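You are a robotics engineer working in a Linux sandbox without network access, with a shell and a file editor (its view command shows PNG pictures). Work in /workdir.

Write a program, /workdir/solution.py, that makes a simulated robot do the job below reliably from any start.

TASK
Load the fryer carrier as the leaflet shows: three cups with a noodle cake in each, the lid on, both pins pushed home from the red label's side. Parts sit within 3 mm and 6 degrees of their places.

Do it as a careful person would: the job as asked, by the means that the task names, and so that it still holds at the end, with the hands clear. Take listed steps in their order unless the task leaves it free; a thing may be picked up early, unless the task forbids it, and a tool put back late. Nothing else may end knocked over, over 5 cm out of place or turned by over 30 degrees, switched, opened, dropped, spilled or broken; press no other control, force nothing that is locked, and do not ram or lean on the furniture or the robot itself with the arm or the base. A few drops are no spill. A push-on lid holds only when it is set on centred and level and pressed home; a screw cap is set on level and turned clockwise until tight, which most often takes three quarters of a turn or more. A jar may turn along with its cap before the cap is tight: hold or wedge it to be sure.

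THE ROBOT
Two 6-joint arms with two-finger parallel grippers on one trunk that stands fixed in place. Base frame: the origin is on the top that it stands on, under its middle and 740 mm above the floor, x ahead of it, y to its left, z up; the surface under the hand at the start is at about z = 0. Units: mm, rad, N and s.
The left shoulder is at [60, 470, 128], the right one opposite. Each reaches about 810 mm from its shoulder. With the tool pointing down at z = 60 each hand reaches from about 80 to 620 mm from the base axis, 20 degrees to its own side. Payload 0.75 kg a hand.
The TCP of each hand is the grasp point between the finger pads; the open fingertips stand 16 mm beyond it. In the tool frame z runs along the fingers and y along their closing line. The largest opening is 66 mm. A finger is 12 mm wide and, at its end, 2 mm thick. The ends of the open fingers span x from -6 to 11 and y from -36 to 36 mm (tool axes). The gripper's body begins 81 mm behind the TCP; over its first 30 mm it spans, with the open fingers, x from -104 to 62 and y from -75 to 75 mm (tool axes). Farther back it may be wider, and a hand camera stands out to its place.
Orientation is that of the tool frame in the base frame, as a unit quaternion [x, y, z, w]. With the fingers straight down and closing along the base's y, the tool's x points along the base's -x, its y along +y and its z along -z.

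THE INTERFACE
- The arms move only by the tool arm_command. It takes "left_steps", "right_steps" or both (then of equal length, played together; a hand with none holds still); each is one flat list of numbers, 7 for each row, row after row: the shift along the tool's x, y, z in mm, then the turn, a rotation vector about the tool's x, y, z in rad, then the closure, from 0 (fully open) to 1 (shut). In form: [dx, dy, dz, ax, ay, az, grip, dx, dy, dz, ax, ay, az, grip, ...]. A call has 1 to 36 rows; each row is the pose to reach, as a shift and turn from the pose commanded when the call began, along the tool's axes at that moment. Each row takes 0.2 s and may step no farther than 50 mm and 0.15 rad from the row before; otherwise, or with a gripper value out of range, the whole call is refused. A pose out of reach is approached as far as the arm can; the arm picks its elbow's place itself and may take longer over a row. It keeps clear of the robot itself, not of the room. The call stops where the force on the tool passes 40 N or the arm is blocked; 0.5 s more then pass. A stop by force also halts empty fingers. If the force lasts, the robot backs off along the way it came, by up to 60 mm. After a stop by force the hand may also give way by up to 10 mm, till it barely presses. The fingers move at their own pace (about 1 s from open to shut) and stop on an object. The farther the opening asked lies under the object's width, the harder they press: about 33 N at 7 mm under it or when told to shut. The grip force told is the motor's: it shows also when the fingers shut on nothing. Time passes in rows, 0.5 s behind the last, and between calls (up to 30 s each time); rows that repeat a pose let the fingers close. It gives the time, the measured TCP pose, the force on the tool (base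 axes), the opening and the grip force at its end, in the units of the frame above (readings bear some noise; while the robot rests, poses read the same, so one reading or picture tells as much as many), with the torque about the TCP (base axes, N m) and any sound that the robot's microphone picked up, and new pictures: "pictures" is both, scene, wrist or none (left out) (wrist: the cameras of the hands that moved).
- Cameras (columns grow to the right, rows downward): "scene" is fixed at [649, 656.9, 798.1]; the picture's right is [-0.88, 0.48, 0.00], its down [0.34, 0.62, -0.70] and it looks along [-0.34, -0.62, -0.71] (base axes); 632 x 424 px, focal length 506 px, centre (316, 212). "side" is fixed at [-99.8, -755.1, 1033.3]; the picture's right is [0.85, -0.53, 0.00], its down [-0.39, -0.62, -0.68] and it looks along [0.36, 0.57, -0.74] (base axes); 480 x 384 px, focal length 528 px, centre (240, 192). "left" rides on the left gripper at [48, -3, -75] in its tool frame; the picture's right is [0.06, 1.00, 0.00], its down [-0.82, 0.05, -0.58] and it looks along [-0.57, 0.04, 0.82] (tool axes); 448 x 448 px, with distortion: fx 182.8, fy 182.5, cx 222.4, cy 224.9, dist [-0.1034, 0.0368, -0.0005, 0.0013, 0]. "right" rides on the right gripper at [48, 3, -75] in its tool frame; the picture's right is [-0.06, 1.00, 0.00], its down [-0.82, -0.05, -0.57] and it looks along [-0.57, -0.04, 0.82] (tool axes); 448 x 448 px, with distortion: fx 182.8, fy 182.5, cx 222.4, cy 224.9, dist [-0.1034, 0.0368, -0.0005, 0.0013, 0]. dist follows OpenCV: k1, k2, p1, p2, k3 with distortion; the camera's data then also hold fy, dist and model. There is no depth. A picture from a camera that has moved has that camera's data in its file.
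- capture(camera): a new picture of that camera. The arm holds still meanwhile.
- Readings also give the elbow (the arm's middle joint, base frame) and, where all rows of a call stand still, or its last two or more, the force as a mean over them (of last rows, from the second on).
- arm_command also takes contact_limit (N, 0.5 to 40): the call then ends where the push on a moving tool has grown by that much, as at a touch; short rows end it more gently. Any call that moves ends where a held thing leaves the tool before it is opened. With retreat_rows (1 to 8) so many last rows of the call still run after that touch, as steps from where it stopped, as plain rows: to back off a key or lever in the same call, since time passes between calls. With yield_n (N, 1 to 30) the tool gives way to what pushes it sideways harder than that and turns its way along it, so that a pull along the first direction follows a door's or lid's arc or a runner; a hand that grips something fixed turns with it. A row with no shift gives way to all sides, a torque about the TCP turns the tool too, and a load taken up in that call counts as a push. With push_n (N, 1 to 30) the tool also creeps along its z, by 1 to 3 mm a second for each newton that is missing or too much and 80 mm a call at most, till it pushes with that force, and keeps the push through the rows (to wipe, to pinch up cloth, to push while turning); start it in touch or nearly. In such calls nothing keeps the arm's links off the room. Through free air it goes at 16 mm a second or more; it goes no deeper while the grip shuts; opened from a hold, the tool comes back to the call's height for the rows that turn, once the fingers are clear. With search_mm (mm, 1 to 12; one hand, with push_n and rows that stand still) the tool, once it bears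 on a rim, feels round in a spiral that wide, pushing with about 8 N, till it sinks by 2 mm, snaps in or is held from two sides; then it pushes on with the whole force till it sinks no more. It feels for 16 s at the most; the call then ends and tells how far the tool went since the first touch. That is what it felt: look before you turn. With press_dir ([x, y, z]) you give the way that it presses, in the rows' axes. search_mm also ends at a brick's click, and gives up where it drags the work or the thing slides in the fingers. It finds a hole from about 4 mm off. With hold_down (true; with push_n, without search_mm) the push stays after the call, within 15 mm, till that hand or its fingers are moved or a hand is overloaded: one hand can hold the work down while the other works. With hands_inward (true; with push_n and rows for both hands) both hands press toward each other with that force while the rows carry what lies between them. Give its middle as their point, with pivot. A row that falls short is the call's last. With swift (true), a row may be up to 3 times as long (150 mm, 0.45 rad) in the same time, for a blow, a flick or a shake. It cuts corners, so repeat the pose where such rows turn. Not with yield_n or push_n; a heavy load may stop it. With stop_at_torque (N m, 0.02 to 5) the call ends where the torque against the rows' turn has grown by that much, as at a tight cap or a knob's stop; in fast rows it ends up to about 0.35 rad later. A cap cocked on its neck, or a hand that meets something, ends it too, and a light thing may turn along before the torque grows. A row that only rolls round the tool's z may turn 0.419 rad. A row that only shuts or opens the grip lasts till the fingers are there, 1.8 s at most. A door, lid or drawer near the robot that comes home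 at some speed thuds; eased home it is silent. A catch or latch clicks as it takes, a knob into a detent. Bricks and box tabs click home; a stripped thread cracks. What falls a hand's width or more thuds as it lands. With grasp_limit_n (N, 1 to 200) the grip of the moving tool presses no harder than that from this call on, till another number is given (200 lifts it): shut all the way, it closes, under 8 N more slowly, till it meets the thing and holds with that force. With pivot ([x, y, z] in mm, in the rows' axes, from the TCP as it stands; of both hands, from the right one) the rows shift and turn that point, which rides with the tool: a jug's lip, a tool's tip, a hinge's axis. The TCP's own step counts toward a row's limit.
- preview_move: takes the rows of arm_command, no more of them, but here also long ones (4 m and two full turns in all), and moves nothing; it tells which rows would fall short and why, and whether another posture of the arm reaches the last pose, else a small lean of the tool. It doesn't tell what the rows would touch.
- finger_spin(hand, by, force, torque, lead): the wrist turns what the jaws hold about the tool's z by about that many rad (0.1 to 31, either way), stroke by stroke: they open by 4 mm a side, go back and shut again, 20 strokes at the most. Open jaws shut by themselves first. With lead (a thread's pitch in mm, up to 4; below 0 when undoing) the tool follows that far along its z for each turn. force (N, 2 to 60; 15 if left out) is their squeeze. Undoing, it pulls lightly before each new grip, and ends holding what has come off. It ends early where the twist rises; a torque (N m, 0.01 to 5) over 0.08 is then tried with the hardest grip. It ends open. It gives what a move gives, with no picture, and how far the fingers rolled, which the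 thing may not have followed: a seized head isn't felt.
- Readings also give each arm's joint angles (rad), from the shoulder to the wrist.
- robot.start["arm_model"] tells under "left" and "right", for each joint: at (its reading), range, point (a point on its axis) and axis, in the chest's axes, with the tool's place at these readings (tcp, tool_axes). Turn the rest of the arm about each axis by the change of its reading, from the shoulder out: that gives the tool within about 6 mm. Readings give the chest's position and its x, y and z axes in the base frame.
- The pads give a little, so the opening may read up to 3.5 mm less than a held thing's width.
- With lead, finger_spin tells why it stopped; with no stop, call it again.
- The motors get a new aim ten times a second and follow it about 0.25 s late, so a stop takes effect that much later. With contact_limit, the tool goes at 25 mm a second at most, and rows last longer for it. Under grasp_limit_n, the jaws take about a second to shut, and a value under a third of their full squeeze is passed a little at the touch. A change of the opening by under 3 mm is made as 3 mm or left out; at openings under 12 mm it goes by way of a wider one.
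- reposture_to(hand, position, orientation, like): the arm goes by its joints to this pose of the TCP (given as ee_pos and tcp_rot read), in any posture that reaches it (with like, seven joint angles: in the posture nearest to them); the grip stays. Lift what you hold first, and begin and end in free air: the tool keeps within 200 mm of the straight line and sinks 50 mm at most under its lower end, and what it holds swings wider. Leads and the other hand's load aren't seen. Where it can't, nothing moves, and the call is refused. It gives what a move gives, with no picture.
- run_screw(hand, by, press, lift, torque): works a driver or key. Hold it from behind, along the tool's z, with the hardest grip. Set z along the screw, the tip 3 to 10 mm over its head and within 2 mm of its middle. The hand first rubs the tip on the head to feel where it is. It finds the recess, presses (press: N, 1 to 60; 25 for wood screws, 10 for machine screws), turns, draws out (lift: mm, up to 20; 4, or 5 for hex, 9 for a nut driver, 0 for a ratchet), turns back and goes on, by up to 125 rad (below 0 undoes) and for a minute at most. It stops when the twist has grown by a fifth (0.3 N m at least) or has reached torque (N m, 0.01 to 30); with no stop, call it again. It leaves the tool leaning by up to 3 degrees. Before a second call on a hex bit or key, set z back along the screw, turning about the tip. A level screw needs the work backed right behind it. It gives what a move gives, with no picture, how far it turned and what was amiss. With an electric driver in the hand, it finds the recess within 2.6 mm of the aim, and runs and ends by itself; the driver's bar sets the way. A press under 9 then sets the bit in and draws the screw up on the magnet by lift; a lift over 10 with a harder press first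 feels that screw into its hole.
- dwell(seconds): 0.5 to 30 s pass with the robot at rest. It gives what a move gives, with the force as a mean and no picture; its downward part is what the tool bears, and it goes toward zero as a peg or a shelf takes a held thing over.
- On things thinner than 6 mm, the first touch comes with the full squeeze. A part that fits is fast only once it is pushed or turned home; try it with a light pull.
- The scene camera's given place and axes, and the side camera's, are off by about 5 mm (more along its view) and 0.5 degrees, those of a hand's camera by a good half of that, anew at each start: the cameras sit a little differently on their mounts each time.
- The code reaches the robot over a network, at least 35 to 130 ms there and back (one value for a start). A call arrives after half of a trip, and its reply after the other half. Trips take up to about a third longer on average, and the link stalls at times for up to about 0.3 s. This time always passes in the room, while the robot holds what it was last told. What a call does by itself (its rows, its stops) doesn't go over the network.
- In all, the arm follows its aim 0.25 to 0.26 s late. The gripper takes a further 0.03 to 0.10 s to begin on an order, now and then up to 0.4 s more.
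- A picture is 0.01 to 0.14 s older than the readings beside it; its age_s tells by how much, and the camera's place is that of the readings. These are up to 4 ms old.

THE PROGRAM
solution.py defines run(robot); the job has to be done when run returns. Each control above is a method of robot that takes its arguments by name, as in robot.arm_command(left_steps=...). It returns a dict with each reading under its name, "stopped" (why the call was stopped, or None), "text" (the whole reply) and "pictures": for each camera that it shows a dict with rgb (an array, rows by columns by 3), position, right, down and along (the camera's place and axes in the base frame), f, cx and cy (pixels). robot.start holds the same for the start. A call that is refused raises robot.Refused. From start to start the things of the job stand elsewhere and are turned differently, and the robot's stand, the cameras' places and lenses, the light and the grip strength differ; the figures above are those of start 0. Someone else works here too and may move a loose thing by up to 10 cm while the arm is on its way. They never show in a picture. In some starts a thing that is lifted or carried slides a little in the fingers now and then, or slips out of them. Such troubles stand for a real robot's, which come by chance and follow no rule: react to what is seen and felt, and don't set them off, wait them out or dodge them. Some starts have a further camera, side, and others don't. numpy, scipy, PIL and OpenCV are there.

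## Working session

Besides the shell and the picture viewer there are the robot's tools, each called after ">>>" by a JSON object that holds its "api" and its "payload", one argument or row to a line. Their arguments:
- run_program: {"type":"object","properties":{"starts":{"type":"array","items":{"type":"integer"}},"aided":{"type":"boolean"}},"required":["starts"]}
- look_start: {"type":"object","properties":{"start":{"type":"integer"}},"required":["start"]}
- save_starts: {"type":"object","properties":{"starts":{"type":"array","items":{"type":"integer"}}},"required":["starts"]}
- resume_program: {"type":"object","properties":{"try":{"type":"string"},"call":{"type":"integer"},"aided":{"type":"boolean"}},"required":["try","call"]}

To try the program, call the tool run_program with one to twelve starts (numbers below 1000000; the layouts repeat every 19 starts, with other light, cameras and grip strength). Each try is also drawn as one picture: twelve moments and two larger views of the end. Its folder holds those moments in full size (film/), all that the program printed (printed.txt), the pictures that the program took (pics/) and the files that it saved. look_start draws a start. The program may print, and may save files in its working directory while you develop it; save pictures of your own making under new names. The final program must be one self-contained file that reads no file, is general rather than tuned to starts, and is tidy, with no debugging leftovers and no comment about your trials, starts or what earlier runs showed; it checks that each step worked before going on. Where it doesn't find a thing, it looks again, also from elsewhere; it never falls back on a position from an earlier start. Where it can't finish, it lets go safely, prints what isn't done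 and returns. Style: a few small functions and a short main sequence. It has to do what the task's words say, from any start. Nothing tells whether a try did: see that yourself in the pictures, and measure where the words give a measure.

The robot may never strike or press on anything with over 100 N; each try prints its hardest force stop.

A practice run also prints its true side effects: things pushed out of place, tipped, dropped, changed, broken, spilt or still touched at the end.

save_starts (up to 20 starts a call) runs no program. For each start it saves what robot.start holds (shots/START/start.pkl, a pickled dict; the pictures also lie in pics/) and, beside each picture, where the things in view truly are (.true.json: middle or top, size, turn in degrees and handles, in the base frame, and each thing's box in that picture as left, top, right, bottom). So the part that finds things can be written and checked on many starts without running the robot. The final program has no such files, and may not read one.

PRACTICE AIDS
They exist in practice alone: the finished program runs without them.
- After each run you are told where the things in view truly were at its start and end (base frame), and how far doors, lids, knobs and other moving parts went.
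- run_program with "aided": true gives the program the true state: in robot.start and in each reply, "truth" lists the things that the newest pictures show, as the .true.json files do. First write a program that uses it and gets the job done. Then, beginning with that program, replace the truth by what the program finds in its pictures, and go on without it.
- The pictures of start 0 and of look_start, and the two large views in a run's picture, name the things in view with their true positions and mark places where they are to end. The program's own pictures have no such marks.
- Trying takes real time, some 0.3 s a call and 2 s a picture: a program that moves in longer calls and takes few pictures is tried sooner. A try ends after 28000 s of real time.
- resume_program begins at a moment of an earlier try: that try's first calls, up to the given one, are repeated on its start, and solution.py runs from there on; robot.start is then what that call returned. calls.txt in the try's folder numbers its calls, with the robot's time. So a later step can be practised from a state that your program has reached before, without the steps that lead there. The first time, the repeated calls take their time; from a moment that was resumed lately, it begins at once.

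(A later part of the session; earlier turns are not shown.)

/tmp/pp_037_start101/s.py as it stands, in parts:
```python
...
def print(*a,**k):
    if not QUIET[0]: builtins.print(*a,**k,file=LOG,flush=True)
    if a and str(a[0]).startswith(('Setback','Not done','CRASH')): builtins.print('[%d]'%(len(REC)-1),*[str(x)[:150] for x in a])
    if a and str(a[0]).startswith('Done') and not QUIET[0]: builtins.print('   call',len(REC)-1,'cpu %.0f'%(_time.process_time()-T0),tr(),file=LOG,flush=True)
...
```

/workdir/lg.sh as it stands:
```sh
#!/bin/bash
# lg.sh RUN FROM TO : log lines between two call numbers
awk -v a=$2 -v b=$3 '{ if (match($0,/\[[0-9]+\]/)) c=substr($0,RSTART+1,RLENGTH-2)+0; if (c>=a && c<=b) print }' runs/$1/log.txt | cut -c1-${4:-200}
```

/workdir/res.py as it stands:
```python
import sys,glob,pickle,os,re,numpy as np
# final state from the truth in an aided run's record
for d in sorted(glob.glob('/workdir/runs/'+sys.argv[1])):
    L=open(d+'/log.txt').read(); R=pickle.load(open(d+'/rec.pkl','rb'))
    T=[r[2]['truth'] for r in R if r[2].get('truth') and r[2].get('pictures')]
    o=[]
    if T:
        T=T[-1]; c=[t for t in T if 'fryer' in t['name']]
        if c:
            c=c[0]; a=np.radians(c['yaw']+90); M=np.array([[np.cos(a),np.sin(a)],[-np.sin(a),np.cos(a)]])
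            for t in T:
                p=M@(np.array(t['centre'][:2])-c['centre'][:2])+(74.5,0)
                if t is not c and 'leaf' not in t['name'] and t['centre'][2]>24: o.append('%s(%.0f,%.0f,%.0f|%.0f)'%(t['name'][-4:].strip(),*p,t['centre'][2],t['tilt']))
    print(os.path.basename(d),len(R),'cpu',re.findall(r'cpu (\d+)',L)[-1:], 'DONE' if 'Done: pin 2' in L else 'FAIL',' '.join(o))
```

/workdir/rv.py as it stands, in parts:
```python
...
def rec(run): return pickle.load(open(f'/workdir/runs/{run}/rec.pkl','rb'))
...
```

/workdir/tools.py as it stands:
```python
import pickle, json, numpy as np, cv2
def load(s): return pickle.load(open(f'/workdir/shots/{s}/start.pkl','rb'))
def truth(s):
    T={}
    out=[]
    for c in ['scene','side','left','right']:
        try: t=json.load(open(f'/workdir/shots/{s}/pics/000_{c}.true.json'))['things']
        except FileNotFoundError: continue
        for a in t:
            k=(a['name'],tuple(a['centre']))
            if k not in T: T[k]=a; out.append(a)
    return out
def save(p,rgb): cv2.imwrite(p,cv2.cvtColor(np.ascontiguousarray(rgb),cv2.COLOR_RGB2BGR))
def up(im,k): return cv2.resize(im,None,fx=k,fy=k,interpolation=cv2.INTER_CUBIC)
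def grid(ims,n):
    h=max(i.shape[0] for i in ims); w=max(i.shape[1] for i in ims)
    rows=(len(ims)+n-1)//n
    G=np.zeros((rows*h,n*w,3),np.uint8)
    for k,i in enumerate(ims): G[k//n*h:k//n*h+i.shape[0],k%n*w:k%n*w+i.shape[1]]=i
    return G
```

>>> {"api": "run_program", "payload": {
  "starts": [114,115,116,117,118,119,120,122],
  "aided": true
}}

```text
start 114: the program ran to its end; ended at 1238 s after 740 calls; force stops 0; side effects: none; picture: runs/038_start114/film.png
truly, at the start (base frame, mm): fryer carrier middle [364.0, 50.0, 43.0], turned -90.0 degrees; perforated steel cup middle [294.0, 276.0, 23.0], turned -109.0 degrees; small noodle cake middle [247.0, -193.0, 22.0], turned -97.0 degrees; perforated steel cup middle [254.0, 414.0, 23.0], turned -97.0 degrees; small noodle cake middle [302.0, -275.0, 22.0], turned -57.0 degrees; perforated steel cup middle [194.0, 26.0, 23.0], turned -5.0 degrees; small noodle cake middle [376.0, -209.0, 22.0], turned -17.0 degrees; carrier lid middle [541.0, 279.0, 16.0], turned 165.0 degrees; brass locking pin middle [188.0, 247.0, 9.0], turned -64.0 degrees; brass locking pin middle [169.0, 172.0, 9.0], turned 120.0 degrees; white cake dish middle [307.0, -237.0, 8.0], turned -97.0 degrees; leaflet middle [610.0, -163.0, 133.0], turned -87.0 degrees
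truly, at the end (base frame, mm): fryer carrier middle [378.0, 49.0, 43.0], turned -81.0 degrees; perforated steel cup middle [293.0, 105.0, 31.0], turned -160.0 degrees; small noodle cake middle [293.0, 107.0, 30.0], turned -119.0 degrees; perforated steel cup middle [304.0, 38.0, 31.0], turned -147.0 degrees; perforated steel cup middle [314.0, -30.0, 31.0], turned 110.0 degrees; carrier lid middle [304.0, 36.0, 70.0], turned 99.0 degrees; brass locking pin middle [319.0, -74.0, 67.0], turned -80.0 degrees; brass locking pin middle [284.0, 148.0, 67.0], turned -81.0 degrees; white cake dish middle [307.0, -237.0, 8.0], turned -97.0 degrees; leaflet middle [610.0, -163.0, 133.0], turned -87.0 degrees
[167] Setback: the right arm stopped in row 2 (right hand): the held thing left the tool; the commanded pose is now the measured one
[216] Setback: the cake is not where it was
[315] Setback: the right arm stopped in row 1 (right hand): the held thing left the tool; the commanded pose is now the measured one
[580] Setback: the pin doesn't go in

start 115: the program ran to its end; ended at 846 s after 493 calls; force stops 0; side effects: none; picture: runs/038_start115/film.png
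truly, at the start (base frame, mm): fryer carrier middle [401.0, 121.0, 43.0], turned -95.0 degrees; perforated steel cup middle [207.0, 345.0, 23.0], turned 79.0 degrees; small noodle cake middle [256.0, -163.0, 22.0], turned -76.0 degrees; perforated steel cup middle [216.0, 189.0, 23.0], turned 138.0 degrees; small noodle cake middle [337.0, -220.0, 22.0], turned -36.0 degrees; perforated steel cup middle [254.0, 454.0, 23.0], turned 18.0 degrees; small noodle cake middle [382.0, -132.0, 22.0], turned 4.0 degrees; carrier lid middle [522.0, 368.0, 16.0], turned -171.0 degrees; brass locking pin middle [78.0, 284.0, 9.0], turned 172.0 degrees; brass locking pin middle [78.0, 124.0, 9.0], turned 170.0 degrees; white cake dish middle [328.0, -183.0, 8.0], turned -76.0 degrees; leaflet middle [663.0, -164.0, 133.0], turned -86.0 degrees
truly, at the end (base frame, mm): fryer carrier middle [397.0, 121.0, 43.0], turned -95.0 degrees; perforated steel cup middle [316.0, 59.0, 31.0], turned 48.0 degrees; small noodle cake middle [329.0, 194.0, 30.0], turned 37.0 degrees; perforated steel cup middle [328.0, 195.0, 31.0], turned 73.0 degrees; small noodle cake middle [320.0, 126.0, 30.0], turned 78.0 degrees; perforated steel cup middle [322.0, 127.0, 31.0], turned 9.0 degrees; small noodle cake middle [316.0, 61.0, 30.0], turned 3.0 degrees; carrier lid middle [323.0, 126.0, 70.0], turned 85.0 degrees; brass locking pin middle [329.0, 239.0, 67.0], turned -95.0 degrees; brass locking pin middle [310.0, 16.0, 67.0], turned -95.0 degrees; white cake dish middle [328.0, -183.0, 8.0], turned -76.0 degrees
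[200] Setback: the cake is not where it was

start 116: the program ran to its end; ended at 1287 s after 623 calls; force stops 0; side effects: none; picture: runs/038_start116/film.png
truly, at the start (base frame, mm): fryer carrier middle [285.0, 138.0, 43.0], turned 95.0 degrees; perforated steel cup middle [50.0, 333.0, 23.0], turned -113.0 degrees; small noodle cake middle [130.0, -205.0, 22.0], turned -84.0 degrees; perforated steel cup middle [229.0, 444.0, 23.0], turned 106.0 degrees; small noodle cake middle [202.0, -273.0, 22.0], turned -44.0 degrees; perforated steel cup middle [322.0, 449.0, 23.0], turned 180.0 degrees; small noodle cake middle [260.0, -192.0, 22.0], turned -4.0 degrees; carrier lid middle [512.0, 251.0, 16.0], turned -69.0 degrees; brass locking pin middle [472.0, -3.0, 9.0], turned 4.0 degrees; brass locking pin middle [236.0, -47.0, 9.0], turned -55.0 degrees; leaflet middle [625.0, -125.0, 133.0], turned -89.0 degrees; white cake dish middle [199.0, -236.0, 8.0], turned -84.0 degrees
truly, at the end (base frame, mm): fryer carrier middle [269.0, 118.0, 43.0], turned 95.0 degrees; perforated steel cup middle [349.0, 58.0, 31.0], turned 92.0 degrees; small noodle cake middle [340.0, 124.0, 30.0], turned -104.0 degrees; perforated steel cup middle [343.0, 125.0, 31.0], turned 9.0 degrees; small noodle cake middle [339.0, 191.0, 30.0], turned 79.0 degrees; perforated steel cup middle [337.0, 193.0, 31.0], turned 123.0 degrees; small noodle cake middle [351.0, 58.0, 30.0], turned 82.0 degrees; carrier lid middle [342.0, 125.0, 70.0], turned 95.0 degrees; brass locking pin middle [356.0, 14.0, 67.0], turned 95.0 degrees; brass locking pin middle [336.0, 237.0, 67.0], turned 95.0 degrees; white cake dish middle [199.0, -236.0, 8.0], turned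 -84.0 degrees
[177] Setback: the cake has slipped
[285] Setback: the cake is not where it was
[301] Setback: the right arm stopped in row 5 (right hand): the held thing left the tool; the commanded pose is now the measured one

start 117: the program ran to its end; ended at 1073 s after 567 calls; force stops 0; side effects: none; picture: runs/038_start117/film.png
truly, at the start (base frame, mm): fryer carrier middle [429.0, 16.0, 43.0], turned -92.0 degrees; perforated steel cup middle [254.0, 18.0, 23.0], turned -108.0 degrees; small noodle cake middle [327.0, -252.0, 22.0], turned -104.0 degrees; perforated steel cup middle [400.0, 343.0, 23.0], turned 8.0 degrees; small noodle cake middle [371.0, -341.0, 22.0], turned -64.0 degrees; perforated steel cup middle [403.0, 257.0, 23.0], turned -117.0 degrees; small noodle cake middle [453.0, -284.0, 22.0], turned -24.0 degrees; carrier lid middle [583.0, 311.0, 16.0], turned 42.0 degrees; brass locking pin middle [145.0, 256.0, 9.0], turned 19.0 degrees; brass locking pin middle [244.0, -80.0, 9.0], turned -29.0 degrees; white cake dish middle [380.0, -304.0, 8.0], turned -104.0 degrees; leaflet middle [684.0, -212.0, 133.0], turned -89.0 degrees
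truly, at the end (base frame, mm): fryer carrier middle [425.0, 16.0, 43.0], turned -92.0 degrees; perforated steel cup middle [348.0, -49.0, 31.0], turned -82.0 degrees; small noodle cake middle [353.0, 18.0, 30.0], turned -60.0 degrees; perforated steel cup middle [351.0, 19.0, 31.0], turned 35.0 degrees; small noodle cake middle [349.0, -51.0, 30.0], turned -22.0 degrees; perforated steel cup middle [353.0, 87.0, 31.0], turned -164.0 degrees; small noodle cake middle [353.0, 88.0, 30.0], turned 106.0 degrees; carrier lid middle [351.0, 19.0, 70.0], turned -92.0 degrees; brass locking pin middle [352.0, 131.0, 67.0], turned -93.0 degrees; brass locking pin middle [344.0, -93.0, 67.0], turned -92.0 degrees; white cake dish middle [380.0, -304.0, 8.0], turned -104.0 degrees
[276] Setback: the cake is not where it was
[329] Setback: the right arm stopped in row 1 (right hand): the held thing left the tool; the commanded pose is now the measured one

start 118: the program ran to its end; ended at 1216 s after 636 calls; force stops 0; side effects: none; picture: runs/038_start118/film.png
truly, at the start (base frame, mm): fryer carrier middle [343.0, 47.0, 43.0], turned -90.0 degrees; perforated steel cup middle [158.0, 66.0, 23.0], turned 130.0 degrees; small noodle cake middle [226.0, -187.0, 22.0], turned -81.0 degrees; perforated steel cup middle [206.0, 366.0, 23.0], turned -19.0 degrees; small noodle cake middle [303.0, -251.0, 22.0], turned -41.0 degrees; perforated steel cup middle [88.0, 217.0, 23.0], turned -179.0 degrees; small noodle cake middle [355.0, -167.0, 22.0], turned -1.0 degrees; carrier lid middle [469.0, 435.0, 16.0], turned -35.0 degrees; brass locking pin middle [386.0, 241.0, 9.0], turned -89.0 degrees; brass locking pin middle [171.0, 254.0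, 9.0], turned -170.0 degrees; white cake dish middle [297.0, -214.0, 8.0], turned -81.0 degrees; leaflet middle [597.0, -241.0, 133.0], turned -83.0 degrees
truly, at the end (base frame, mm): fryer carrier middle [358.0, 52.0, 43.0], turned -83.0 degrees; perforated steel cup middle [283.0, 43.0, 31.0], turned 106.0 degrees; small noodle cake middle [292.0, -24.0, 30.0], turned -92.0 degrees; perforated steel cup middle [276.0, 111.0, 31.0], turned -72.0 degrees; small noodle cake middle [278.0, 110.0, 30.0], turned 116.0 degrees; perforated steel cup middle [291.0, -24.0, 31.0], turned -155.0 degrees; small noodle cake middle [283.0, 42.0, 30.0], turned 37.0 degrees; carrier lid middle [283.0, 43.0, 70.0], turned -83.0 degrees; brass locking pin middle [294.0, -68.0, 67.0], turned -83.0 degrees; brass locking pin middle [268.0, 154.0, 67.0], turned -83.0 degrees; white cake dish middle [297.0, -214.0, 8.0], turned -81.0 degrees; leaflet middle [597.0, -241.0, 133.0], turned -83.0 degrees
[177] Setback: the right arm stopped in row 4 (right hand): the held thing left the tool; the commanded pose is now the measured one
[239] Setback: the cake doesn't stand upright

start 119: the program ran to its end; ended at 816 s after 483 calls; force stops 0; side effects: none; picture: runs/038_start119/film.png
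truly, at the start (base frame, mm): fryer carrier middle [428.0, 1.0, 43.0], turned -87.0 degrees; perforated steel cup middle [114.0, 87.0, 23.0], turned -75.0 degrees; small noodle cake middle [343.0, -266.0, 22.0], turned -90.0 degrees; perforated steel cup middle [206.0, 16.0, 23.0], turned -152.0 degrees; small noodle cake middle [407.0, -342.0, 22.0], turned -50.0 degrees; perforated steel cup middle [475.0, 232.0, 23.0], turned 89.0 degrees; small noodle cake middle [473.0, -267.0, 22.0], turned -10.0 degrees; carrier lid middle [589.0, 324.0, 16.0], turned -90.0 degrees; brass locking pin middle [230.0, 371.0, 9.0], turned -162.0 degrees; brass locking pin middle [288.0, 248.0, 9.0], turned -36.0 degrees; white cake dish middle [407.0, -304.0, 8.0], turned -90.0 degrees; leaflet middle [675.0, -181.0, 133.0], turned -89.0 degrees
truly, at the end (base frame, mm): fryer carrier middle [427.0, 2.0, 43.0], turned -86.0 degrees; perforated steel cup middle [348.0, 64.0, 31.0], turned -165.0 degrees; small noodle cake middle [353.0, -2.0, 30.0], turned -77.0 degrees; perforated steel cup middle [357.0, -72.0, 31.0], turned -88.0 degrees; small noodle cake middle [356.0, -71.0, 30.0], turned 83.0 degrees; perforated steel cup middle [353.0, -4.0, 31.0], turned 80.0 degrees; small noodle cake middle [348.0, 64.0, 30.0], turned -32.0 degrees; carrier lid middle [353.0, -3.0, 70.0], turned -86.0 degrees; brass locking pin middle [342.0, 108.0, 67.0], turned -86.0 degrees; brass locking pin middle [357.0, -115.0, 67.0], turned -86.0 degrees; white cake dish middle [407.0, -304.0, 8.0], turned -90.0 degrees
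[124] Setback: the cup is not where it was

start 120: the program ran to its end; ended at 753 s after 417 calls; force stops 0; side effects: none; picture: runs/038_start120/film.png
truly, at the start (base frame, mm): fryer carrier middle [419.0, 110.0, 43.0], turned -1.0 degrees; perforated steel cup middle [164.0, 266.0, 23.0], turned 141.0 degrees; small noodle cake middle [204.0, -105.0, 22.0], turned -113.0 degrees; perforated steel cup middle [393.0, 329.0, 23.0], turned -6.0 degrees; small noodle cake middle [234.0, -200.0, 22.0], turned -73.0 degrees; perforated steel cup middle [342.0, 409.0, 23.0], turned -92.0 degrees; small noodle cake middle [324.0, -157.0, 22.0], turned -33.0 degrees; carrier lid middle [613.0, 391.0, 16.0], turned 162.0 degrees; brass locking pin middle [215.0, 120.0, 9.0], turned -72.0 degrees; brass locking pin middle [240.0, 35.0, 9.0], turned -95.0 degrees; white cake dish middle [249.0, -165.0, 8.0], turned -113.0 degrees; leaflet middle [670.0, -70.0, 133.0], turned -89.0 degrees
truly, at the end (base frame, mm): fryer carrier middle [398.0, 128.0, 43.0], turned -2.0 degrees; perforated steel cup middle [395.0, 53.0, 31.0], turned 154.0 degrees; small noodle cake middle [465.0, 53.0, 30.0], turned -84.0 degrees; perforated steel cup middle [328.0, 56.0, 31.0], turned -38.0 degrees; small noodle cake middle [327.0, 56.0, 30.0], turned -122.0 degrees; perforated steel cup middle [464.0, 51.0, 31.0], turned -82.0 degrees; small noodle cake middle [394.0, 55.0, 30.0], turned -98.0 degrees; carrier lid middle [395.0, 54.0, 70.0], turned 178.0 degrees; brass locking pin middle [283.0, 55.0, 67.0], turned -2.0 degrees; brass locking pin middle [507.0, 47.0, 67.0], turned -1.0 degrees; white cake dish middle [249.0, -165.0, 8.0], turned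 -113.0 degrees

start 122: the program ran to its end; ended at 844 s after 453 calls; force stops 0; side effects: none; picture: runs/038_start122/film.png
truly, at the start (base frame, mm): fryer carrier middle [424.0, 12.0, 43.0], turned -92.0 degrees; perforated steel cup middle [211.0, 58.0, 23.0], turned 174.0 degrees; small noodle cake middle [341.0, -218.0, 22.0], turned -100.0 degrees; perforated steel cup middle [184.0, 246.0, 23.0], turned 65.0 degrees; small noodle cake middle [393.0, -303.0, 22.0], turned -60.0 degrees; perforated steel cup middle [621.0, 316.0, 23.0], turned 117.0 degrees; small noodle cake middle [469.0, -239.0, 22.0], turned -20.0 degrees; carrier lid middle [277.0, 364.0, 16.0], turned -178.0 degrees; brass locking pin middle [173.0, -47.0, 9.0], turned 84.0 degrees; brass locking pin middle [262.0, -33.0, 9.0], turned 17.0 degrees; white cake dish middle [399.0, -265.0, 8.0], turned -100.0 degrees; leaflet middle [675.0, -262.0, 133.0], turned -93.0 degrees
truly, at the end (base frame, mm): fryer carrier middle [418.0, 13.0, 43.0], turned -92.0 degrees; perforated steel cup middle [342.0, -54.0, 31.0], turned 160.0 degrees; small noodle cake middle [344.0, 14.0, 30.0], turned -35.0 degrees; perforated steel cup middle [343.0, 15.0, 31.0], turned 77.0 degrees; small noodle cake middle [346.0, 81.0, 30.0], turned -104.0 degrees; perforated steel cup middle [346.0, 83.0, 31.0], turned 72.0 degrees; small noodle cake middle [343.0, -55.0, 30.0], turned 118.0 degrees; carrier lid middle [344.0, 15.0, 70.0], turned 88.0 degrees; brass locking pin middle [338.0, -97.0, 67.0], turned -92.0 degrees; brass locking pin middle [344.0, 127.0, 67.0], turned -92.0 degrees; white cake dish middle [399.0, -265.0, 8.0], turned -100.0 degrees; leaflet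 middle [675.0, -262.0, 133.0], turned -93.0 degrees
[144] Setback: the cake is not where it was
```

```bash
cd /workdir && python3 res.py '038*'; grep -A1 "^Done: cake 3" runs/038_start114/log.txt; cat > cg.py <<'E'
import pickle,glob,sys
import numpy as np
for d in sorted(glob.glob('runs/'+sys.argv[1])):
    R=pickle.load(open(d+'/rec.pkl','rb'))
    for k,(n,a,r) in enumerate(R):
        if n=='arm_command' and a.get('grasp_limit_n')==4:
            s='left' if 'left_steps' in a else 'right'
            print(d[9:],k,s[0],round(66*(1-a[s+'_steps'][-1]),1),*['%.1f/%.1f%s'%(R[j][2].get(s+'_finger_gap'),R[j][2].get(s+'_finger_force'),'!'*bool(R[j][2]['stopped'])) for j in range(k,k+9) if R[j][0]=='arm_command'])
E
python3 cg.py '038*'
```

```text
038_start114 741 cpu ['172'] DONE cup(-1,69,31|0) cake(-0,71,30|0) cup(-0,1,31|0) cake(-3,-69,30|0) cup(-1,-68,31|0) cake(1,-0,30|0) lid(-1,-1,70|0) pin(-3,-112,67|1) pin(-3,112,67|1)
038_start115 494 cpu ['107'] DONE cup(-1,-69,31|0) cake(0,67,30|0) cup(-1,68,31|0) cake(-3,-2,30|0) cup(-1,-1,31|0) cake(-1,-67,30|0) lid(0,-1,70|0) pin(-4,112,67|2) pin(-3,-112,67|1)
038_start116 624 cpu ['248'] DONE cup(0,67,31|0) cake(3,0,30|0) cup(0,-1,31|0) cake(-2,-67,30|0) cup(0,-69,31|0) cake(-2,67,30|0) lid(1,-1,70|0) pin(-3,111,67|1) pin(-3,-113,67|2)
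038_start117 568 cpu ['163'] DONE cup(-0,-68,31|0) cake(2,-1,30|0) cup(0,0,31|0) cake(1,-70,30|0) cup(0,68,31|0) cake(0,69,30|0) lid(0,0,70|0) pin(-2,112,67|1) pin(-3,-112,67|0)
038_start118 637 cpu ['180'] DONE cup(-1,0,31|0) cake(-0,-67,30|0) cup(0,69,31|0) cake(2,67,30|0) cup(-1,-67,31|0) cake(-1,-1,30|0) lid(-1,0,70|0) pin(-4,-111,67|1) pin(-2,112,67|0)
038_start119 484 cpu ['106'] DONE cup(0,67,31|0) cake(0,1,30|0) cup(-0,-69,31|0) cake(-1,-68,30|0) cup(0,-1,31|0) cake(0,67,30|0) lid(0,0,70|0) pin(-3,112,67|0) pin(-3,-112,67|0)
038_start120 418 cpu ['125'] DONE cup(-1,0,31|0) cake(2,-70,30|0) cup(0,67,31|0) cake(0,68,30|0) cup(-0,-69,31|0) cake(1,1,30|0) lid(0,0,70|0) pin(-2,112,67|0) pin(-3,-112,67|3)
038_start122 454 cpu ['109'] DONE cup(1,-70,31|0) cake(1,-2,30|0) cup(-1,-1,31|0) cake(0,65,30|0) cup(0,67,31|0) cake(2,-71,30|0) lid(0,-1,70|0) pin(-2,-113,67|1) pin(-3,111,67|1)
Done: cake 3
   call 392 cpu 95 rier(364,50,43|-90,0) cup(290,118,31|-169,0) cake(290,120,30|-128,0) cup(290,50,31|-156,0) cake(287,-19,30|-78,0) cup(289,-18,31|101,0) cake(290,49,30|-17,0)
start114 154 r 41.0 41.7/2.0 41.7/2.2 41.7/2.3 41.7/2.2 41.7/2.8 41.7/2.2
start114 194 r 41.0 41.1/1.3! 41.1/1.8 41.1/1.3 41.1/1.4 41.1/1.8 41.1/1.7
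start114 313 r 41.0 41.4/2.0 41.7/1.3! 40.8/0.1 66.0/0.1
start114 377 r 41.0 41.1/2.5! 41.1/2.0 41.1/1.8 41.1/2.4 41.1/1.5 41.1/2.2
start115 155 r 41.0 50.5/0.0! 41.2/1.7 41.2/1.8 41.2/1.5 41.2/1.6 41.2/1.5
start115 189 l 46.0 46.2/0.0 46.2/0.0 66.0/0.1 66.0/0.2 66.0/0.0 66.0/0.0 66.0/0.1 66.0/0.1
start115 214 r 41.0 41.2/1.4! 41.6/1.2 41.6/1.6 41.6/1.1 41.6/1.3 41.6/1.0
start115 255 l 46.0 46.2/0.0 46.2/0.0 66.0/0.1 66.0/0.0 66.0/0.0 66.0/0.1 66.0/0.1
start115 271 l 41.0 41.6/1.8! 41.6/2.0 41.6/2.2 41.6/2.0 41.6/1.6 41.6/2.0 41.6/1.8
start116 149 r 41.0 41.7/1.6! 41.7/1.3 41.7/1.0 41.7/1.8 41.7/1.2 41.7/1.5 41.7/1.5
start116 171 l 41.0 41.7/1.2! 42.1/1.2 42.1/0.2 42.1/0.1 42.1/0.2 56.9/0.1
start116 243 l 41.0 44.5/0.4! 36.7/2.8! 40.6/2.3 40.6/2.1 40.6/2.0 40.6/2.5
start116 269 r 41.0 41.7/1.1! 42.1/5.5 41.3/0.0 41.3/0.1 41.3/0.0 41.3/0.1 41.3/0.0
start116 298 r 41.0 40.6/2.3! 40.6/18.9 40.2/0.1! 55.4/0.0 55.4/0.1 65.9/0.0
start116 340 l 41.0 41.0/1.1! 41.0/0.3 41.0/0.8 41.0/0.9 41.0/1.5 41.0/1.3
start116 366 r 41.0 42.1/1.8! 42.5/5.5 41.7/1.6 41.7/1.6 41.7/1.7 41.7/1.7
start117 236 r 41.0 41.0/1.2! 41.0/1.1 41.0/1.0 41.0/1.0 41.0/0.6 41.0/1.5 41.0/1.5
start117 301 r 41.0 41.3/1.9! 41.3/2.1 41.0/1.6 41.0/1.9 41.0/1.8 41.0/2.0
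start117 327 r 41.0 38.4/19.5 41.3/1.1! 41.3/1.0 41.3/1.0
start117 357 l 41.0 41.3/2.1! 41.6/6.7 41.6/0.7 41.6/0.5 41.6/1.3 41.6/0.8
start118 150 r 41.0 41.3/1.1! 41.3/1.9 41.3/1.6 41.3/1.6 41.3/1.2 41.3/1.7
start118 175 r 41.0 39.8/21.6 41.0/0.0! 55.8/0.1 55.8/0.1 65.9/0.2
start118 215 r 41.0 41.7/1.1! 42.5/3.4 41.3/0.0 41.3/0.1 41.3/0.0 41.3/0.0 41.3/0.0
start118 300 r 41.0 41.3/1.4! 41.3/1.4 41.3/1.9 41.3/1.3 41.3/1.0 41.3/1.1 41.3/1.8
start118 334 l 41.0 41.7/1.3! 42.1/6.7 41.7/0.9 41.7/1.2 41.7/1.2 41.7/0.9
start118 361 r 41.0 41.0/1.2! 41.0/1.0 41.0/1.4 41.0/1.2 41.0/0.8 41.0/1.2
start118 397 l 46.0 45.2/1.3! 45.2/1.1 45.2/1.0 65.9/0.1 65.9/0.0 65.9/0.1 65.9/0.1 65.9/0.0
start118 413 l 46.0 46.4/0.1 46.4/0.0 65.9/0.1 65.9/0.0 65.9/0.0 65.9/0.0 40.2/0.1
start119 162 r 41.0 41.5/1.3! 41.5/1.0 41.5/1.0 41.5/0.9 41.5/1.2 41.5/1.2 41.5/1.3
start119 188 r 41.0 41.2/1.6! 41.2/2.2 41.2/2.0 41.2/1.6 41.2/1.7 41.2/2.0
start119 224 r 41.0 41.5/1.9! 41.5/1.8 41.5/1.3 41.5/1.8 41.5/1.6 41.5/1.6
start119 258 l 46.0 46.1/0.2 46.1/0.1 66.1/0.0 66.1/0.1 66.1/0.2 66.1/0.0 40.0/0.0
start120 158 l 41.0 41.3/1.4! 41.3/1.9 41.3/1.6 41.3/1.6 41.3/1.8 41.3/1.3 41.3/1.9
start120 187 r 41.0 41.3/1.4! 41.3/1.1 41.3/1.6 41.3/1.4 41.3/1.5 41.3/0.9
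start120 221 r 41.0 40.8/0.5! 40.8/1.3 40.8/0.9 40.8/1.2 40.8/0.6 40.8/0.7
start122 169 r 41.0 41.7/2.1! 42.2/1.9 41.9/1.2 41.9/1.1 41.9/0.8 41.9/0.5 41.9/0.8
start122 197 r 41.0 41.9/1.3! 42.2/1.2 42.0/1.4 42.0/1.1 42.0/1.3 42.0/1.2
start122 223 r 41.0 41.1/0.0! 41.3/0.9 41.3/0.2 41.3/0.6 41.3/0.8 41.3/1.2
start122 252 l 46.0 46.5/0.1! 46.5/0.0 46.5/0.1 65.5/0.0 65.5/0.0 65.5/0.0 39.5/0.0
```

```bash
cd /workdir && cat tr.py; ./lg.sh 038_start118 170 260 180 | grep -v "^  fit.*obse" | head -90
```

```text
import sys,pickle,numpy as np
R=pickle.load(open(f'/workdir/runs/{sys.argv[1]}/rec.pkl','rb')); a,b=int(sys.argv[2]),int(sys.argv[3]); w=sys.argv[4]; last=None
for k in range(a,b+1):
    n,x,r=R[k]
    if n=='arm_command':
        s='left' if 'left_steps' in x else 'right'
        if len(sys.argv)>5: print(k,s[0],len(x[s+'_steps'])//7,r['time_s'],r[s+'_ee_pos'],r[s+'_finger_gap'],r[s+'_force'],(r['stopped'] or '')[:60],[l for l in r['text'].split('\n') if 'sound' in l or 'thud' in l])
    elif r.get('truth'):
        o=' '.join('(%d,%d,%d|%d,%d)'%(*t['centre'],t['yaw'],t['tilt']) for t in r['truth'] if w in t['name'])
        if o!=last and o: print(k,'   ',o); last=o
  settle True 1 [-0.7 -0.2 -0.5] [-0.1 -0.  -0.2]
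  lower [174] True 2 [-0.1 -0.9 -1.1] [ 0.1  0.1 -0.3] [1.2, 0.5, 5.2]
  settle True 0 [-0.1 -0.9 -1.1] [ 0.1  0.1 -0.3]
  fit 123 [176] meas cake 0.74 len 176 moved [ 2.   1.4 -0.9] [ 0.9 -1.4 -0. ] at [ 360.3 -166.1    3.1]
  fit 124 [176] meas cake 0.76 len 172 moved [2.6 2.3 0.5] [ 11.2 -12.2  -0. ] at [ 360.9 -165.2    4.5]
  yellow 0 0.97
  load [176] cake ref [-0.7 -0.  -0.2] [ 0.1 -0.1 -0. ]
   [177] ['stopped in row 4 (right hand): the held thing left the tool; the commanded pose is now the measured one']
Setback: the right arm stopped in row 4 (right hand): the held thing left the tool; the commanded pose is now the measured one
  yellow 0 0.34
CONFIRM [183] cake True  [ 364. -164.] [ 352.6 -180.1] 54 err 16.8 54 tilt 1.6
CONFIRM [194] cake True sure [ 363.2 -165.5] [ 363.1 -165.2] 54 err 3.1 54 tilt 0.0
CONFIRM [206] cake True sure [ 363.1 -165.2] [ 380.1 -168.8] 168 err 20.4 168 tilt 1.6
PICK [206] cake right cost 6.0 [ 345.7 -163.    33. ] pitch 0.67 [ 1.1  0.2  2.2 -1.1  0.6 -0.9]
  settle True 1 [ 0.2 -0.2 -1.2] [0.1 0.1 0.1]
  lower [214] True 2 [-0.3  0.8 -0.1] [-0.2 -0.3  0. ] [1.8, 0.6, 4.4]
  settle True 0 [-0.3  0.8 -0.1] [-0.2 -0.3  0. ]
   [215] ['stopped in row 4 (right hand): the held thing left the tool; the commanded pose is now the measured one']
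  fit 204 [217] meas cake 0.73 len 215 moved [-1.6  1.9 -0.9] [1.5 7.3 1.4] at [ 378.4 -166.5   25.6]
  fit 205 [217] meas cake 0.76 len 214 moved [ 0.1  3.9 -8.3] [ 3.7 17.5  3.7] at [ 380.2 -164.5   18.2]
  yellow 0 0.91
  load [217] cake ref [-1.2 -0.1 -0.3] [ 0.2 -0.4 -0.2]
  fit 206 [222] meas cake 0.07 len 234 moved [21.4  4.6  6.8] [ 0.6 -1.4 -0. ] at [ 90.8 -54.7  37. ]
  fit 207 [222] meas cake 0.33 len 220 moved [40.6  9.7 24.5] [  2.9 -18.2   0.3] at [110.  -49.5  54.7]
  lower [224] True 2 [-0.3  0.2 -0.1] [ 0.  0. -0.] [0.3, 1.5, 4.0]
CONFIRM [239] cake False  [ 70. -60.] [ 52. -60.] 0  tilt 1.6
Setback: the cake doesn't stand upright
```

```bash
cd /workdir && python3 tr.py 038_start118 168 310 noodle | awk 'NR<60' | cut -c1-200
```

```text
169     (268,-20,30|-98,0) (303,-251,22|-41,0) (355,-167,22|-1,0)
178     (268,-20,30|-98,0) (303,-251,22|-41,0) (360,-165,22|-2,0)
217     (268,-20,30|-98,0) (303,-251,22|-41,0) (360,-164,22|-2,0)
222     (268,-20,30|-98,0) (303,-251,22|-41,0) (360,-159,22|8,0)
302     (268,-20,30|-98,0) (303,-251,22|-41,0) (359,-159,22|8,0)
307     (268,-20,30|-98,0) (303,-251,22|-41,0) (95,-94,48|-29,0)
```

```bash
cd /workdir && python3 - <<'E'
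import pickle
R=pickle.load(open('runs/038_start118/rec.pkl','rb'))
for k in list(range(173,180))+list(range(214,220)):
    n,a,r=R[k]; print(k,n,r.get('time_s'),r.get('right_finger_gap'),r.get('right_finger_force'),r.get('right_ee_pos'),r['stopped'])
print(R[176][2].keys()); print(R[175][2]['text'][:1500])
E
for s in "114 160 200" "114 305 330" "116 165 250" "116 262 345"; do set -- $s; echo == $s; python3 tr.py 038_start$1 $2 $3 noodle | cut -c1-200; ./lg.sh 038_start$1 $2 $3 150 | grep "CONF\|PICK\|Setb"; done
```

```text
173 arm_command 327.1 65.9 0.0 [355.8, -168.3, 47.6] None
174 arm_command 328.3 65.9 0.1 [355.5, -168.9, 40.1] None
175 arm_command 331.6 39.8 21.6 [355.0, -169.5, 38.8] None
176 capture None None None None None
177 arm_command 333.7 41.0 0.0 [355.7, -168.9, 62.0] stopped in row 4 (right hand): the held thing left the tool; the commanded pose is now the measured one
178 capture None None None None None
179 arm_command 335.5 55.8 0.1 [355.7, -168.8, 62.0] None
214 arm_command 416.3 65.9 0.0 [344.3, -163.6, 32.3] None
215 arm_command 420.2 41.7 1.1 [343.3, -164.0, 30.7] stopped in row 4 (right hand): the held thing left the tool; the commanded pose is now the measured one
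216 arm_command 421.9 42.5 3.4 [343.3, -164.0, 30.7] None
217 capture None None None None None
218 arm_command 424.3 41.3 0.0 [344.9, -162.0, 78.4] None
219 arm_command 426.0 41.3 0.1 [345.0, -161.7, 156.7] None
dict_keys(['stopped', 'text', 'taken', 'truth', 'pictures'])
time_s: 331.6
left_ee_pos: [306.1, 468.1, 228.0]
left_tcp_rot: [0.038, 0.999, -0.026, -0.016]
left_force: [-1.1, 0.9, 0.4]
left_mean force: [-0.16, 1.08, 0.77]
left_wrist_torque: [-0.07, 0.1, -0.03]
left_finger_gap: 65.9
left_finger_force: 0.0
left_joint angles: [-0.031, -0.351, 0.0, 1.932, 0.049, 1.597, -0.11]
left_elbow: [12.9, 468.1, 430.0]
right_ee_pos: [355.0, -169.5, 38.8]
right_tcp_rot: [-0.383, 0.916, 0.047, 0.11]
right_force: [-2.1, -0.9, 2.8]
right_mean force: [-1.98, -0.94, 3.61]
right_wrist_torque: [-0.18, 0.1, 0.0]
right_finger_gap: 39.8
right_finger_force: 21.6
right_joint angles: [0.794, 0.237, 0.0, 1.946, 0.0, 0.719, 0.002]
right_elbow: [149.9, -377.8, 406.0]
right joints allow a turn about the tool's z of: [2.967, -2.967]
chest position: [0.1, 0.1, 128.1]
chest axes: [[1.0, 0.0, 0.0], [0.0, 1.0, 0.0], [0.0, 0.0, 1.0]]
== 114 160 200
161     (247,-193,22|-97,0) (291,-17,84|-42,0) (376,-209,22|-17,0)
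165     (247,-193,22|-97,0) (291,-18,76|-42,0) (376,-209,22|-17,0)
168     (247,-193,22|-97,0) (290,-14,61|-34,27) (376,-209,22|-17,0)
170     (247,-193,22|-97,0) (290,-15,185|-33,27) (376,-209,22|-17,0)
174     (247,-193,22|-97,0) (294,-14,145|-78,26) (376,-209,22|-17,0)
176     (247,-193,22|-97,0) (294,-13,82|-79,26) (376,-209,22|-17,0)
179     (247,-193,22|-97,0) (294,-14,73|-78,26) (376,-209,22|-17,0)
184     (247,-193,22|-97,0) (287,-19,30|-78,0) (376,-209,22|-17,0)
196     (247,-193,22|-97,0) (287,-19,30|-78,0) (375,-208,22|-17,0)
200     (247,-193,22|-97,0) (287,-19,30|-78,0) (291,50,149|-18,1)
Setback: the right arm stopped in row 2 (right hand): the held thing left the tool; the commanded pose is now the measured one
PICK [184] cake right cost 3.2 [ 374.6 -208.1   41.3] pitch 0.25 [ 0.7  0.2  2.  -0.   0.7 -0.1]
== 114 305 330
307     (294,-213,22|-98,0) (287,-19,30|-78,0) (290,49,30|-17,0)
316     (293,-213,22|-98,0) (287,-19,30|-78,0) (290,49,30|-17,0)
318     (292,-216,22|-98,0) (287,-19,30|-78,0) (290,49,30|-17,0)
Setback: the right arm stopped in row 1 (right hand): the held thing left the tool; the commanded pose is now the measured one
== 116 165 250
165     (130,-205,22|-84,0) (194,1,18|-20,0) (260,-192,22|-4,0)
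173     (130,-205,22|-84,0) (194,-1,18|-26,0) (260,-192,22|-4,0)
177     (130,-205,22|-84,0) (196,-21,18|-27,0) (260,-192,22|-4,0)
245     (130,-205,22|-84,0) (195,-22,18|-27,0) (260,-192,22|-4,0)
249     (130,-205,22|-84,0) (354,211,147|83,0) (260,-192,22|-4,0)
Setback: the cake has slipped
CONFIRM [219] cake True sure [192. -20.] [191.4 -20.9] 0 err 4.6 0 tilt 0.0
CONFIRM [231] cake True sure [191.4 -20.9] [191.5 -20.3] 0 err 4.6 0 tilt 0.0
PICK [231] cake left cost 1.8 [192.5 -22.   37.1] pitch 0.05 [ 1.3  0.6  1.3 -0.   1.1  0.2]
== 116 262 345
263     (130,-205,22|-84,0) (355,209,30|79,0) (260,-192,22|-4,0)
271     (130,-205,22|-84,0) (355,209,30|79,0) (260,-196,22|4,0)
276     (130,-205,22|-84,0) (355,209,30|79,0) (278,-192,22|0,0)
300     (129,-205,22|-85,0) (355,209,30|79,0) (278,-192,22|0,0)
302     (141,-192,22|-87,0) (355,209,30|79,0) (278,-192,22|0,0)
PICK [280] cake left cost 1.7 [191.   -1.7  37.1] pitch 0.05 [ 1.3  0.5  1.4 -0.   1.1  0.2]
Setback: the cake is not where it was
CONFIRM [288] cake True sure [ 276. -196.] [ 275.3 -192.6] 0 err 2.7 0 tilt 0.0
PICK [288] cake right cost 2.6 [ 126.4 -203.6   41.1] pitch 0.05 [ 1.3 -0.1  2.3  0.   0.8 -0.5]
Setback: the right arm stopped in row 5 (right hand): the held thing left the tool; the commanded pose is now the measured one
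CONFIRM [307] cake True  [ 136. -192.] [ 137.1 -209.6] 89 err 18.0 89 tilt 1.6
CONFIRM [318] cake True sure [ 137.5 -191.6] [ 137.5 -191. ] 89 err 3.6 89 tilt 0.0
CONFIRM [329] cake True sure [ 137.5 -191. ] [ 137.3 -190.8] 89 err 3.9 89 tilt 0.0
PICK [329] cake left cost 5.1 [ 136.4 -187.2   40.6] pitch 0.62 [ 1.5  0.8  1.1 -0.1  0.6  0.2]
```

```bash
cd /workdir && cat rv.py; python3 - <<'E'
import pickle,cv2,numpy as np
T=[]
for run,ks in (('116',(151,173,245,271,300,342,368)),('118',(176,)),('114',(314,316)),):
    R=pickle.load(open(f'runs/038_start{run}/rec.pkl','rb'))
    for k in ks:
        p=list(R[k][2]['pictures'].values())[0]['rgb']
        im=cv2.resize(p[100:340,104:344],None,fx=1.6,fy=1.6,interpolation=cv2.INTER_CUBIC); cv2.putText(im,f'{run} {k}',(5,20),0,.7,(255,0,0),2); T.append(im)
cv2.imwrite('v/r.png',np.vstack([np.hstack(T[:5]),np.hstack(T[5:])])[...,::-1])
E
```

```text
import sys,pickle,numpy as np,cv2
from tools import *
def rec(run): return pickle.load(open(f'/workdir/runs/{run}/rec.pkl','rb'))
if __name__=='__main__':
    R=rec(sys.argv[1]); ims=[]
    for k in sys.argv[2:]:
        n,a,r=R[int(k)]
        for c,p in r['pictures'].items():
            im=p['rgb'].copy()
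            if c in('left','right'): im=up(im[90:340,80:370],1.6)
            cv2.putText(im,f'{k} {c}',(4,16),0,.5,(255,255,0),1); ims.append(im)
    save('v/r.png',grid(ims,3))
```

View /workdir/v/r.png

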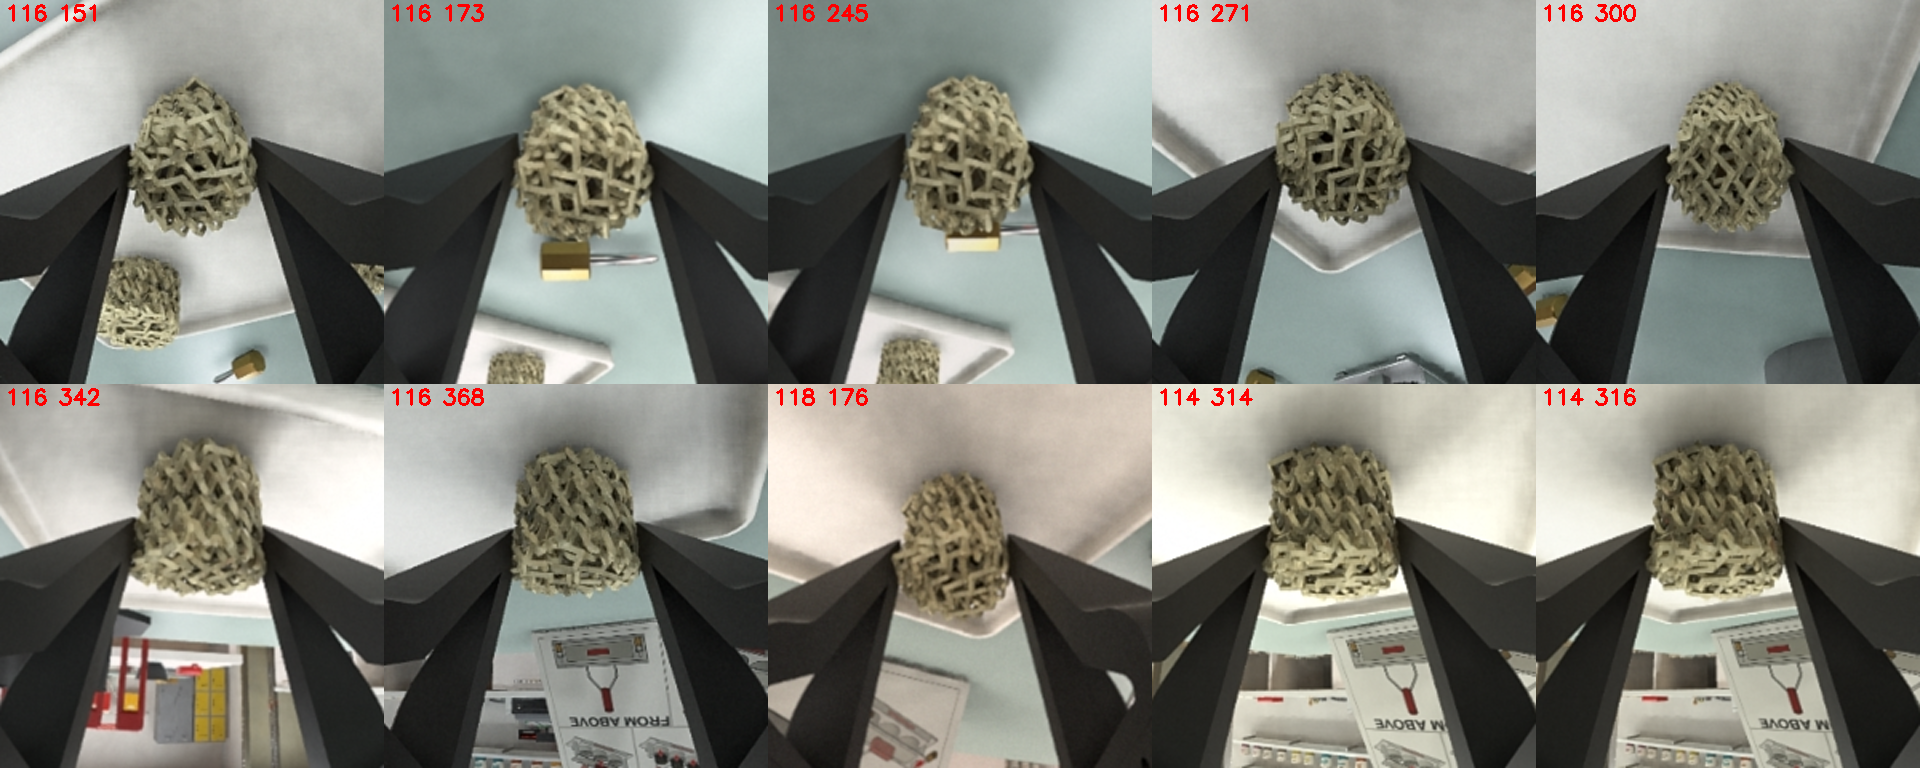

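```bash
cd /workdir && for r in 029 030 031 032 033 034 035 036; do echo "== $r"; tail -n 7 runs/${r}_start86/solution.py | cut -c1-260 | tail -n $([ $r -ge 034 ] && echo 2 || echo 7); [ $r -le 032 ] && cut -c1-420 runs/${r}_start86/printed.txt | head -12; done
```

```text
== 029
        for r in radii:
          for h in np.arange(-5,6)*np.pi/6:
            zs=[200]+list(range(130,9,-5)); rows=[step_of(back@F@hand_down((r,0,z),0,pitch)@flat(0,0,0,h)) for z in zs]
            try: rep=robot.preview_move(left_steps=[float(x) for row in rows for x in (*row,0)]); t=rep['text']
            except robot.Refused as e: t='REFUSED '+str(e)
            out.append((pitch,r,h,t))
    json.dump(out,open('pv.json','w')); builtins.print(out[3][3][:700]); builtins.print(out[70][3][:300])
left hand would fall short: row 9, 10, 11, 12, 13, 14, 15, 16, 17, 18, 19, 20, 21, 22, 23, 24, 25, 26 (row 9: the arm would meet the robot's body; short by 5.0 mm and 0.0 rad; no clear posture reaches the last pose from here)
every row is in reach
== 030
        r=robot.arm_command(right_steps=[0,0,0,0,0,0,1-o/66]*n,**k)
        return '%.1f/%.1f%s'%(r['right_finger_gap'],r['right_finger_force'],'!' if r['stopped'] else '')
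    for _ in range(45):
        g(47,3,grasp_limit_n=200); a=g(43.5,2); b=g(40,2)
        r=robot.arm_command(right_steps=[0,0,-.3,0,0,0,1-40/66]*3+[0,0,0,0,0,0,1-40/66]*3)
        print(a+'>'+b+('L' if r['stopped'] else ''),end=' ')
        g(60,2)
43.2/0.6!>40.5/1.0! 43.5/0.1>39.8/0.7! 43.8/0.1>40.2/1.3L 43.0/0.1>41.3/0.9! 43.0/0.0>38.9/0.8! 43.8/0.1>40.2/0.6 43.2/0.1>39.2/0.9! 43.2/0.0>39.2/1.4! 43.2/0.0>39.0/1.0! 43.0/0.1>40.3/0.9 43.4/0.1>39.0/0.3! 43.0/0.1>40.3/0.6 43.2/0.0>39.0/0.9! 43.0/0.1>40.2/1.0 43.2/0.0>39.0/1.6! 43.8/0.0>40.2/1.0L 43.0/0.1>37.4/2.9! 43.0/0.0>39.2/1.7! 43.2/0.0>39.0/1.4! 43.0/0.0>40.3/1.0 43.2/0.0>39.0/1.2! 44.0/0.1>40.3/1.0 43.2/0.
== 031
def run(robot):
    def g(o,n=1,**k):
        r=robot.arm_command(right_steps=[0,0,0,0,0,0,1-o/66]*n,**k)
        print('%.0f:%.1f/%.1f%s'%(o,r['right_finger_gap'],r['right_finger_force'],'!' if r['stopped'] else ''),end=' ')
    def t():
        r=robot.capture(camera='right'); print([{k:v for k,v in t.items() if k not in('name','box')} for t in r['truth'] if 'noodle' in t['name'] and t['centre'][0]<270])
    t(); g(46,3,grasp_limit_n=200); g(43,2); g(43,5); t(); g(40,2); g(40,5); g(40,30); t(); g(60,2); t(); g(46,3); g(43,2); g(43,5); g(60,2); g(45,3); g(42,2); g(42,5);g(60,2); g(44,3); g(41,2); g(41,5); g(60,3); t()
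[{'centre': [246.0, -173.0, 22.0], 'size': [46.0, 46.0, 36.0], 'yaw': -97.0, 'tilt': 0, 'foot_top_z': [4.0, 40.0]}]
46:46.1/0.0 43:42.4/0.8! 43:42.4/0.9 [{'centre': [246.0, -173.0, 22.0], 'size': [46.0, 46.0, 36.0], 'yaw': -97.0, 'tilt': 0, 'foot_top_z': [4.0, 40.0]}]
40:40.2/2.8! 40:40.2/2.0 40:40.2/2.3 [{'centre': [246.0, -173.0, 22.0], 'size': [46.0, 46.0, 36.0], 'yaw': -96.0, 'tilt': 0, 'foot_top_z': [4.0, 40.0]}]
60:60.2/0.0 [{'centre': [246.0, -173.0, 22.0], 'size': [46.0, 46.0, 36.0], 'yaw': -97.0, 'tilt': 0, 'foot_top_z': [4.0, 40.0]}]
46:46.1/0.2 43:42.6/1.0! 43:42.6/0.7 60:59.5/0.0 45:44.6/1.1 42:41.3/1.4! 42:41.3/1.6 60:60.2/0.0 44:44.3/0.6! 41:41.3/0.6! 41:41.3/0.6 60:60.3/0.0 [{'centre': [247.0, -171.0, 22.0], 'size': [46.0, 46.0, 36.0], 'yaw': -102.0, 'tilt': 0, 'foot_top_z': [4.0, 40.0]}]
== 032
    Z=[(0,0,0)]; p0=np.array(robot.start['right_ee_pos'])
    for ask in [42]*4+[43]*4+[44]*4+[45]*2:
        _,a=g(ask,Z*4,grasp_limit_n=4); r,b=g(ask,[(0,0,z) for z in (5,10,15,20,25)]); c=t()
        r,d=g(ask,[(0,y,0) for y in (5,15,15,0,-15,-15,0,15,15,0,-15,-15,0,15,15,0,0)]*2); r,_=g(ask,Z*30); print(ask,a,b,c,d,t(),r['right_ee_pos'][2])
        for _ in range(3):
            e=p0-r['right_ee_pos']; r,_=g(ask,[e*s for s in (.3,.6,.9,1)])
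        g(60,Z*2,grasp_limit_n=200)
42 43.4/0.4! 42.2/1.2 [(243, -178, 22, 0)] 41.9/0.1 [(243, -177, 22, 0)] 60.3
42 46.4/5.3 41.0/1.3 [(239, -182, 19, 9)] 40.8/0.0 [(241, -197, 17, 0)] 49.8
42 42.2/0.9 42.1/0.1 [(241, -202, 16, 0)] 42.1/0.1 [(241, -202, 17, 0)] 54.9
42 42.2/0.0 42.2/0.2 [(238, -209, 16, 0)] 42.2/0.2 [(238, -209, 17, 0)] 53.8
43 44.3/0.2 44.3/0.0 [(233, -214, 17, 0)] 44.3/0.0 [(233, -214, 17, 0)] 55.9
43 44.3/0.1 44.3/0.1 [(233, -214, 17, 0)] 44.3/0.0 [(233, -214, 17, 0)] 56.8
43 42.2/0.0 42.2/0.0 [(233, -214, 17, 0)] 42.2/0.1 [(233, -214, 17, 0)] 57.0
43 42.9/0.1 42.9/0.1 [(232, -215, 17, 0)] 42.9/0.0 [(232, -215, 17, 0)] 56.1
44 45.0/0.0 45.0/0.1 [(232, -215, 17, 0)] 45.0/0.1 [(232, -215, 17, 0)] 55.3
44 43.8/0.0 43.8/0.2 [(232, -215, 17, 0)] 43.8/0.0 [(232, -215, 17, 0)] 56.8
44 43.8/0.2 43.8/0.0 [(232, -215, 17, 0)] 43.8/0.1 [(232, -215, 17, 0)] 55.4
44 43.8/0.0 43.8/0.0 [(232, -215, 17, 0)] 43.8/0.0 [(232, -215, 17, 0)] 56.0
== 033
    def t():
        r=robot.capture(camera='right'); print([list(t.values()) for t in r['truth'] if 'cake' in t['name'] and t['centre'][0]<270])
    t(); g(46,3,grasp_limit_n=200)
    for o in (43,40,37,34,31): g(o,2); g(o,3); t()
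    g(60,2); t()
    for o in (46,43,40,37): g(o,2); g(o,3)
    g(66,2); t()
== 034
        print('%.1f%s%+.1f/%.1f%s'%(a['right_finger_gap'],'!'*bool(a['stopped']),b['right_finger_gap']-a['right_finger_gap'],b['right_finger_force'],'!'*bool(b['stopped'])),end=' ')
def run(robot): cycles(robot,48,41,200,40)
== 035
        print('%.1f%s%+.1f/%.1f%s'%(a['right_finger_gap'],'!'*bool(a['stopped']),b['right_finger_gap']-a['right_finger_gap'],b['right_finger_force'],'!'*bool(b['stopped'])),end=' ')
def run(robot): cycles(robot,66,41,4,40)
== 036
            e=p-r['right_ee_pos']; r,_=g(66,[e])
def run(robot): lifts(robot,[41]*10+[42]*4+[43]*3)
```

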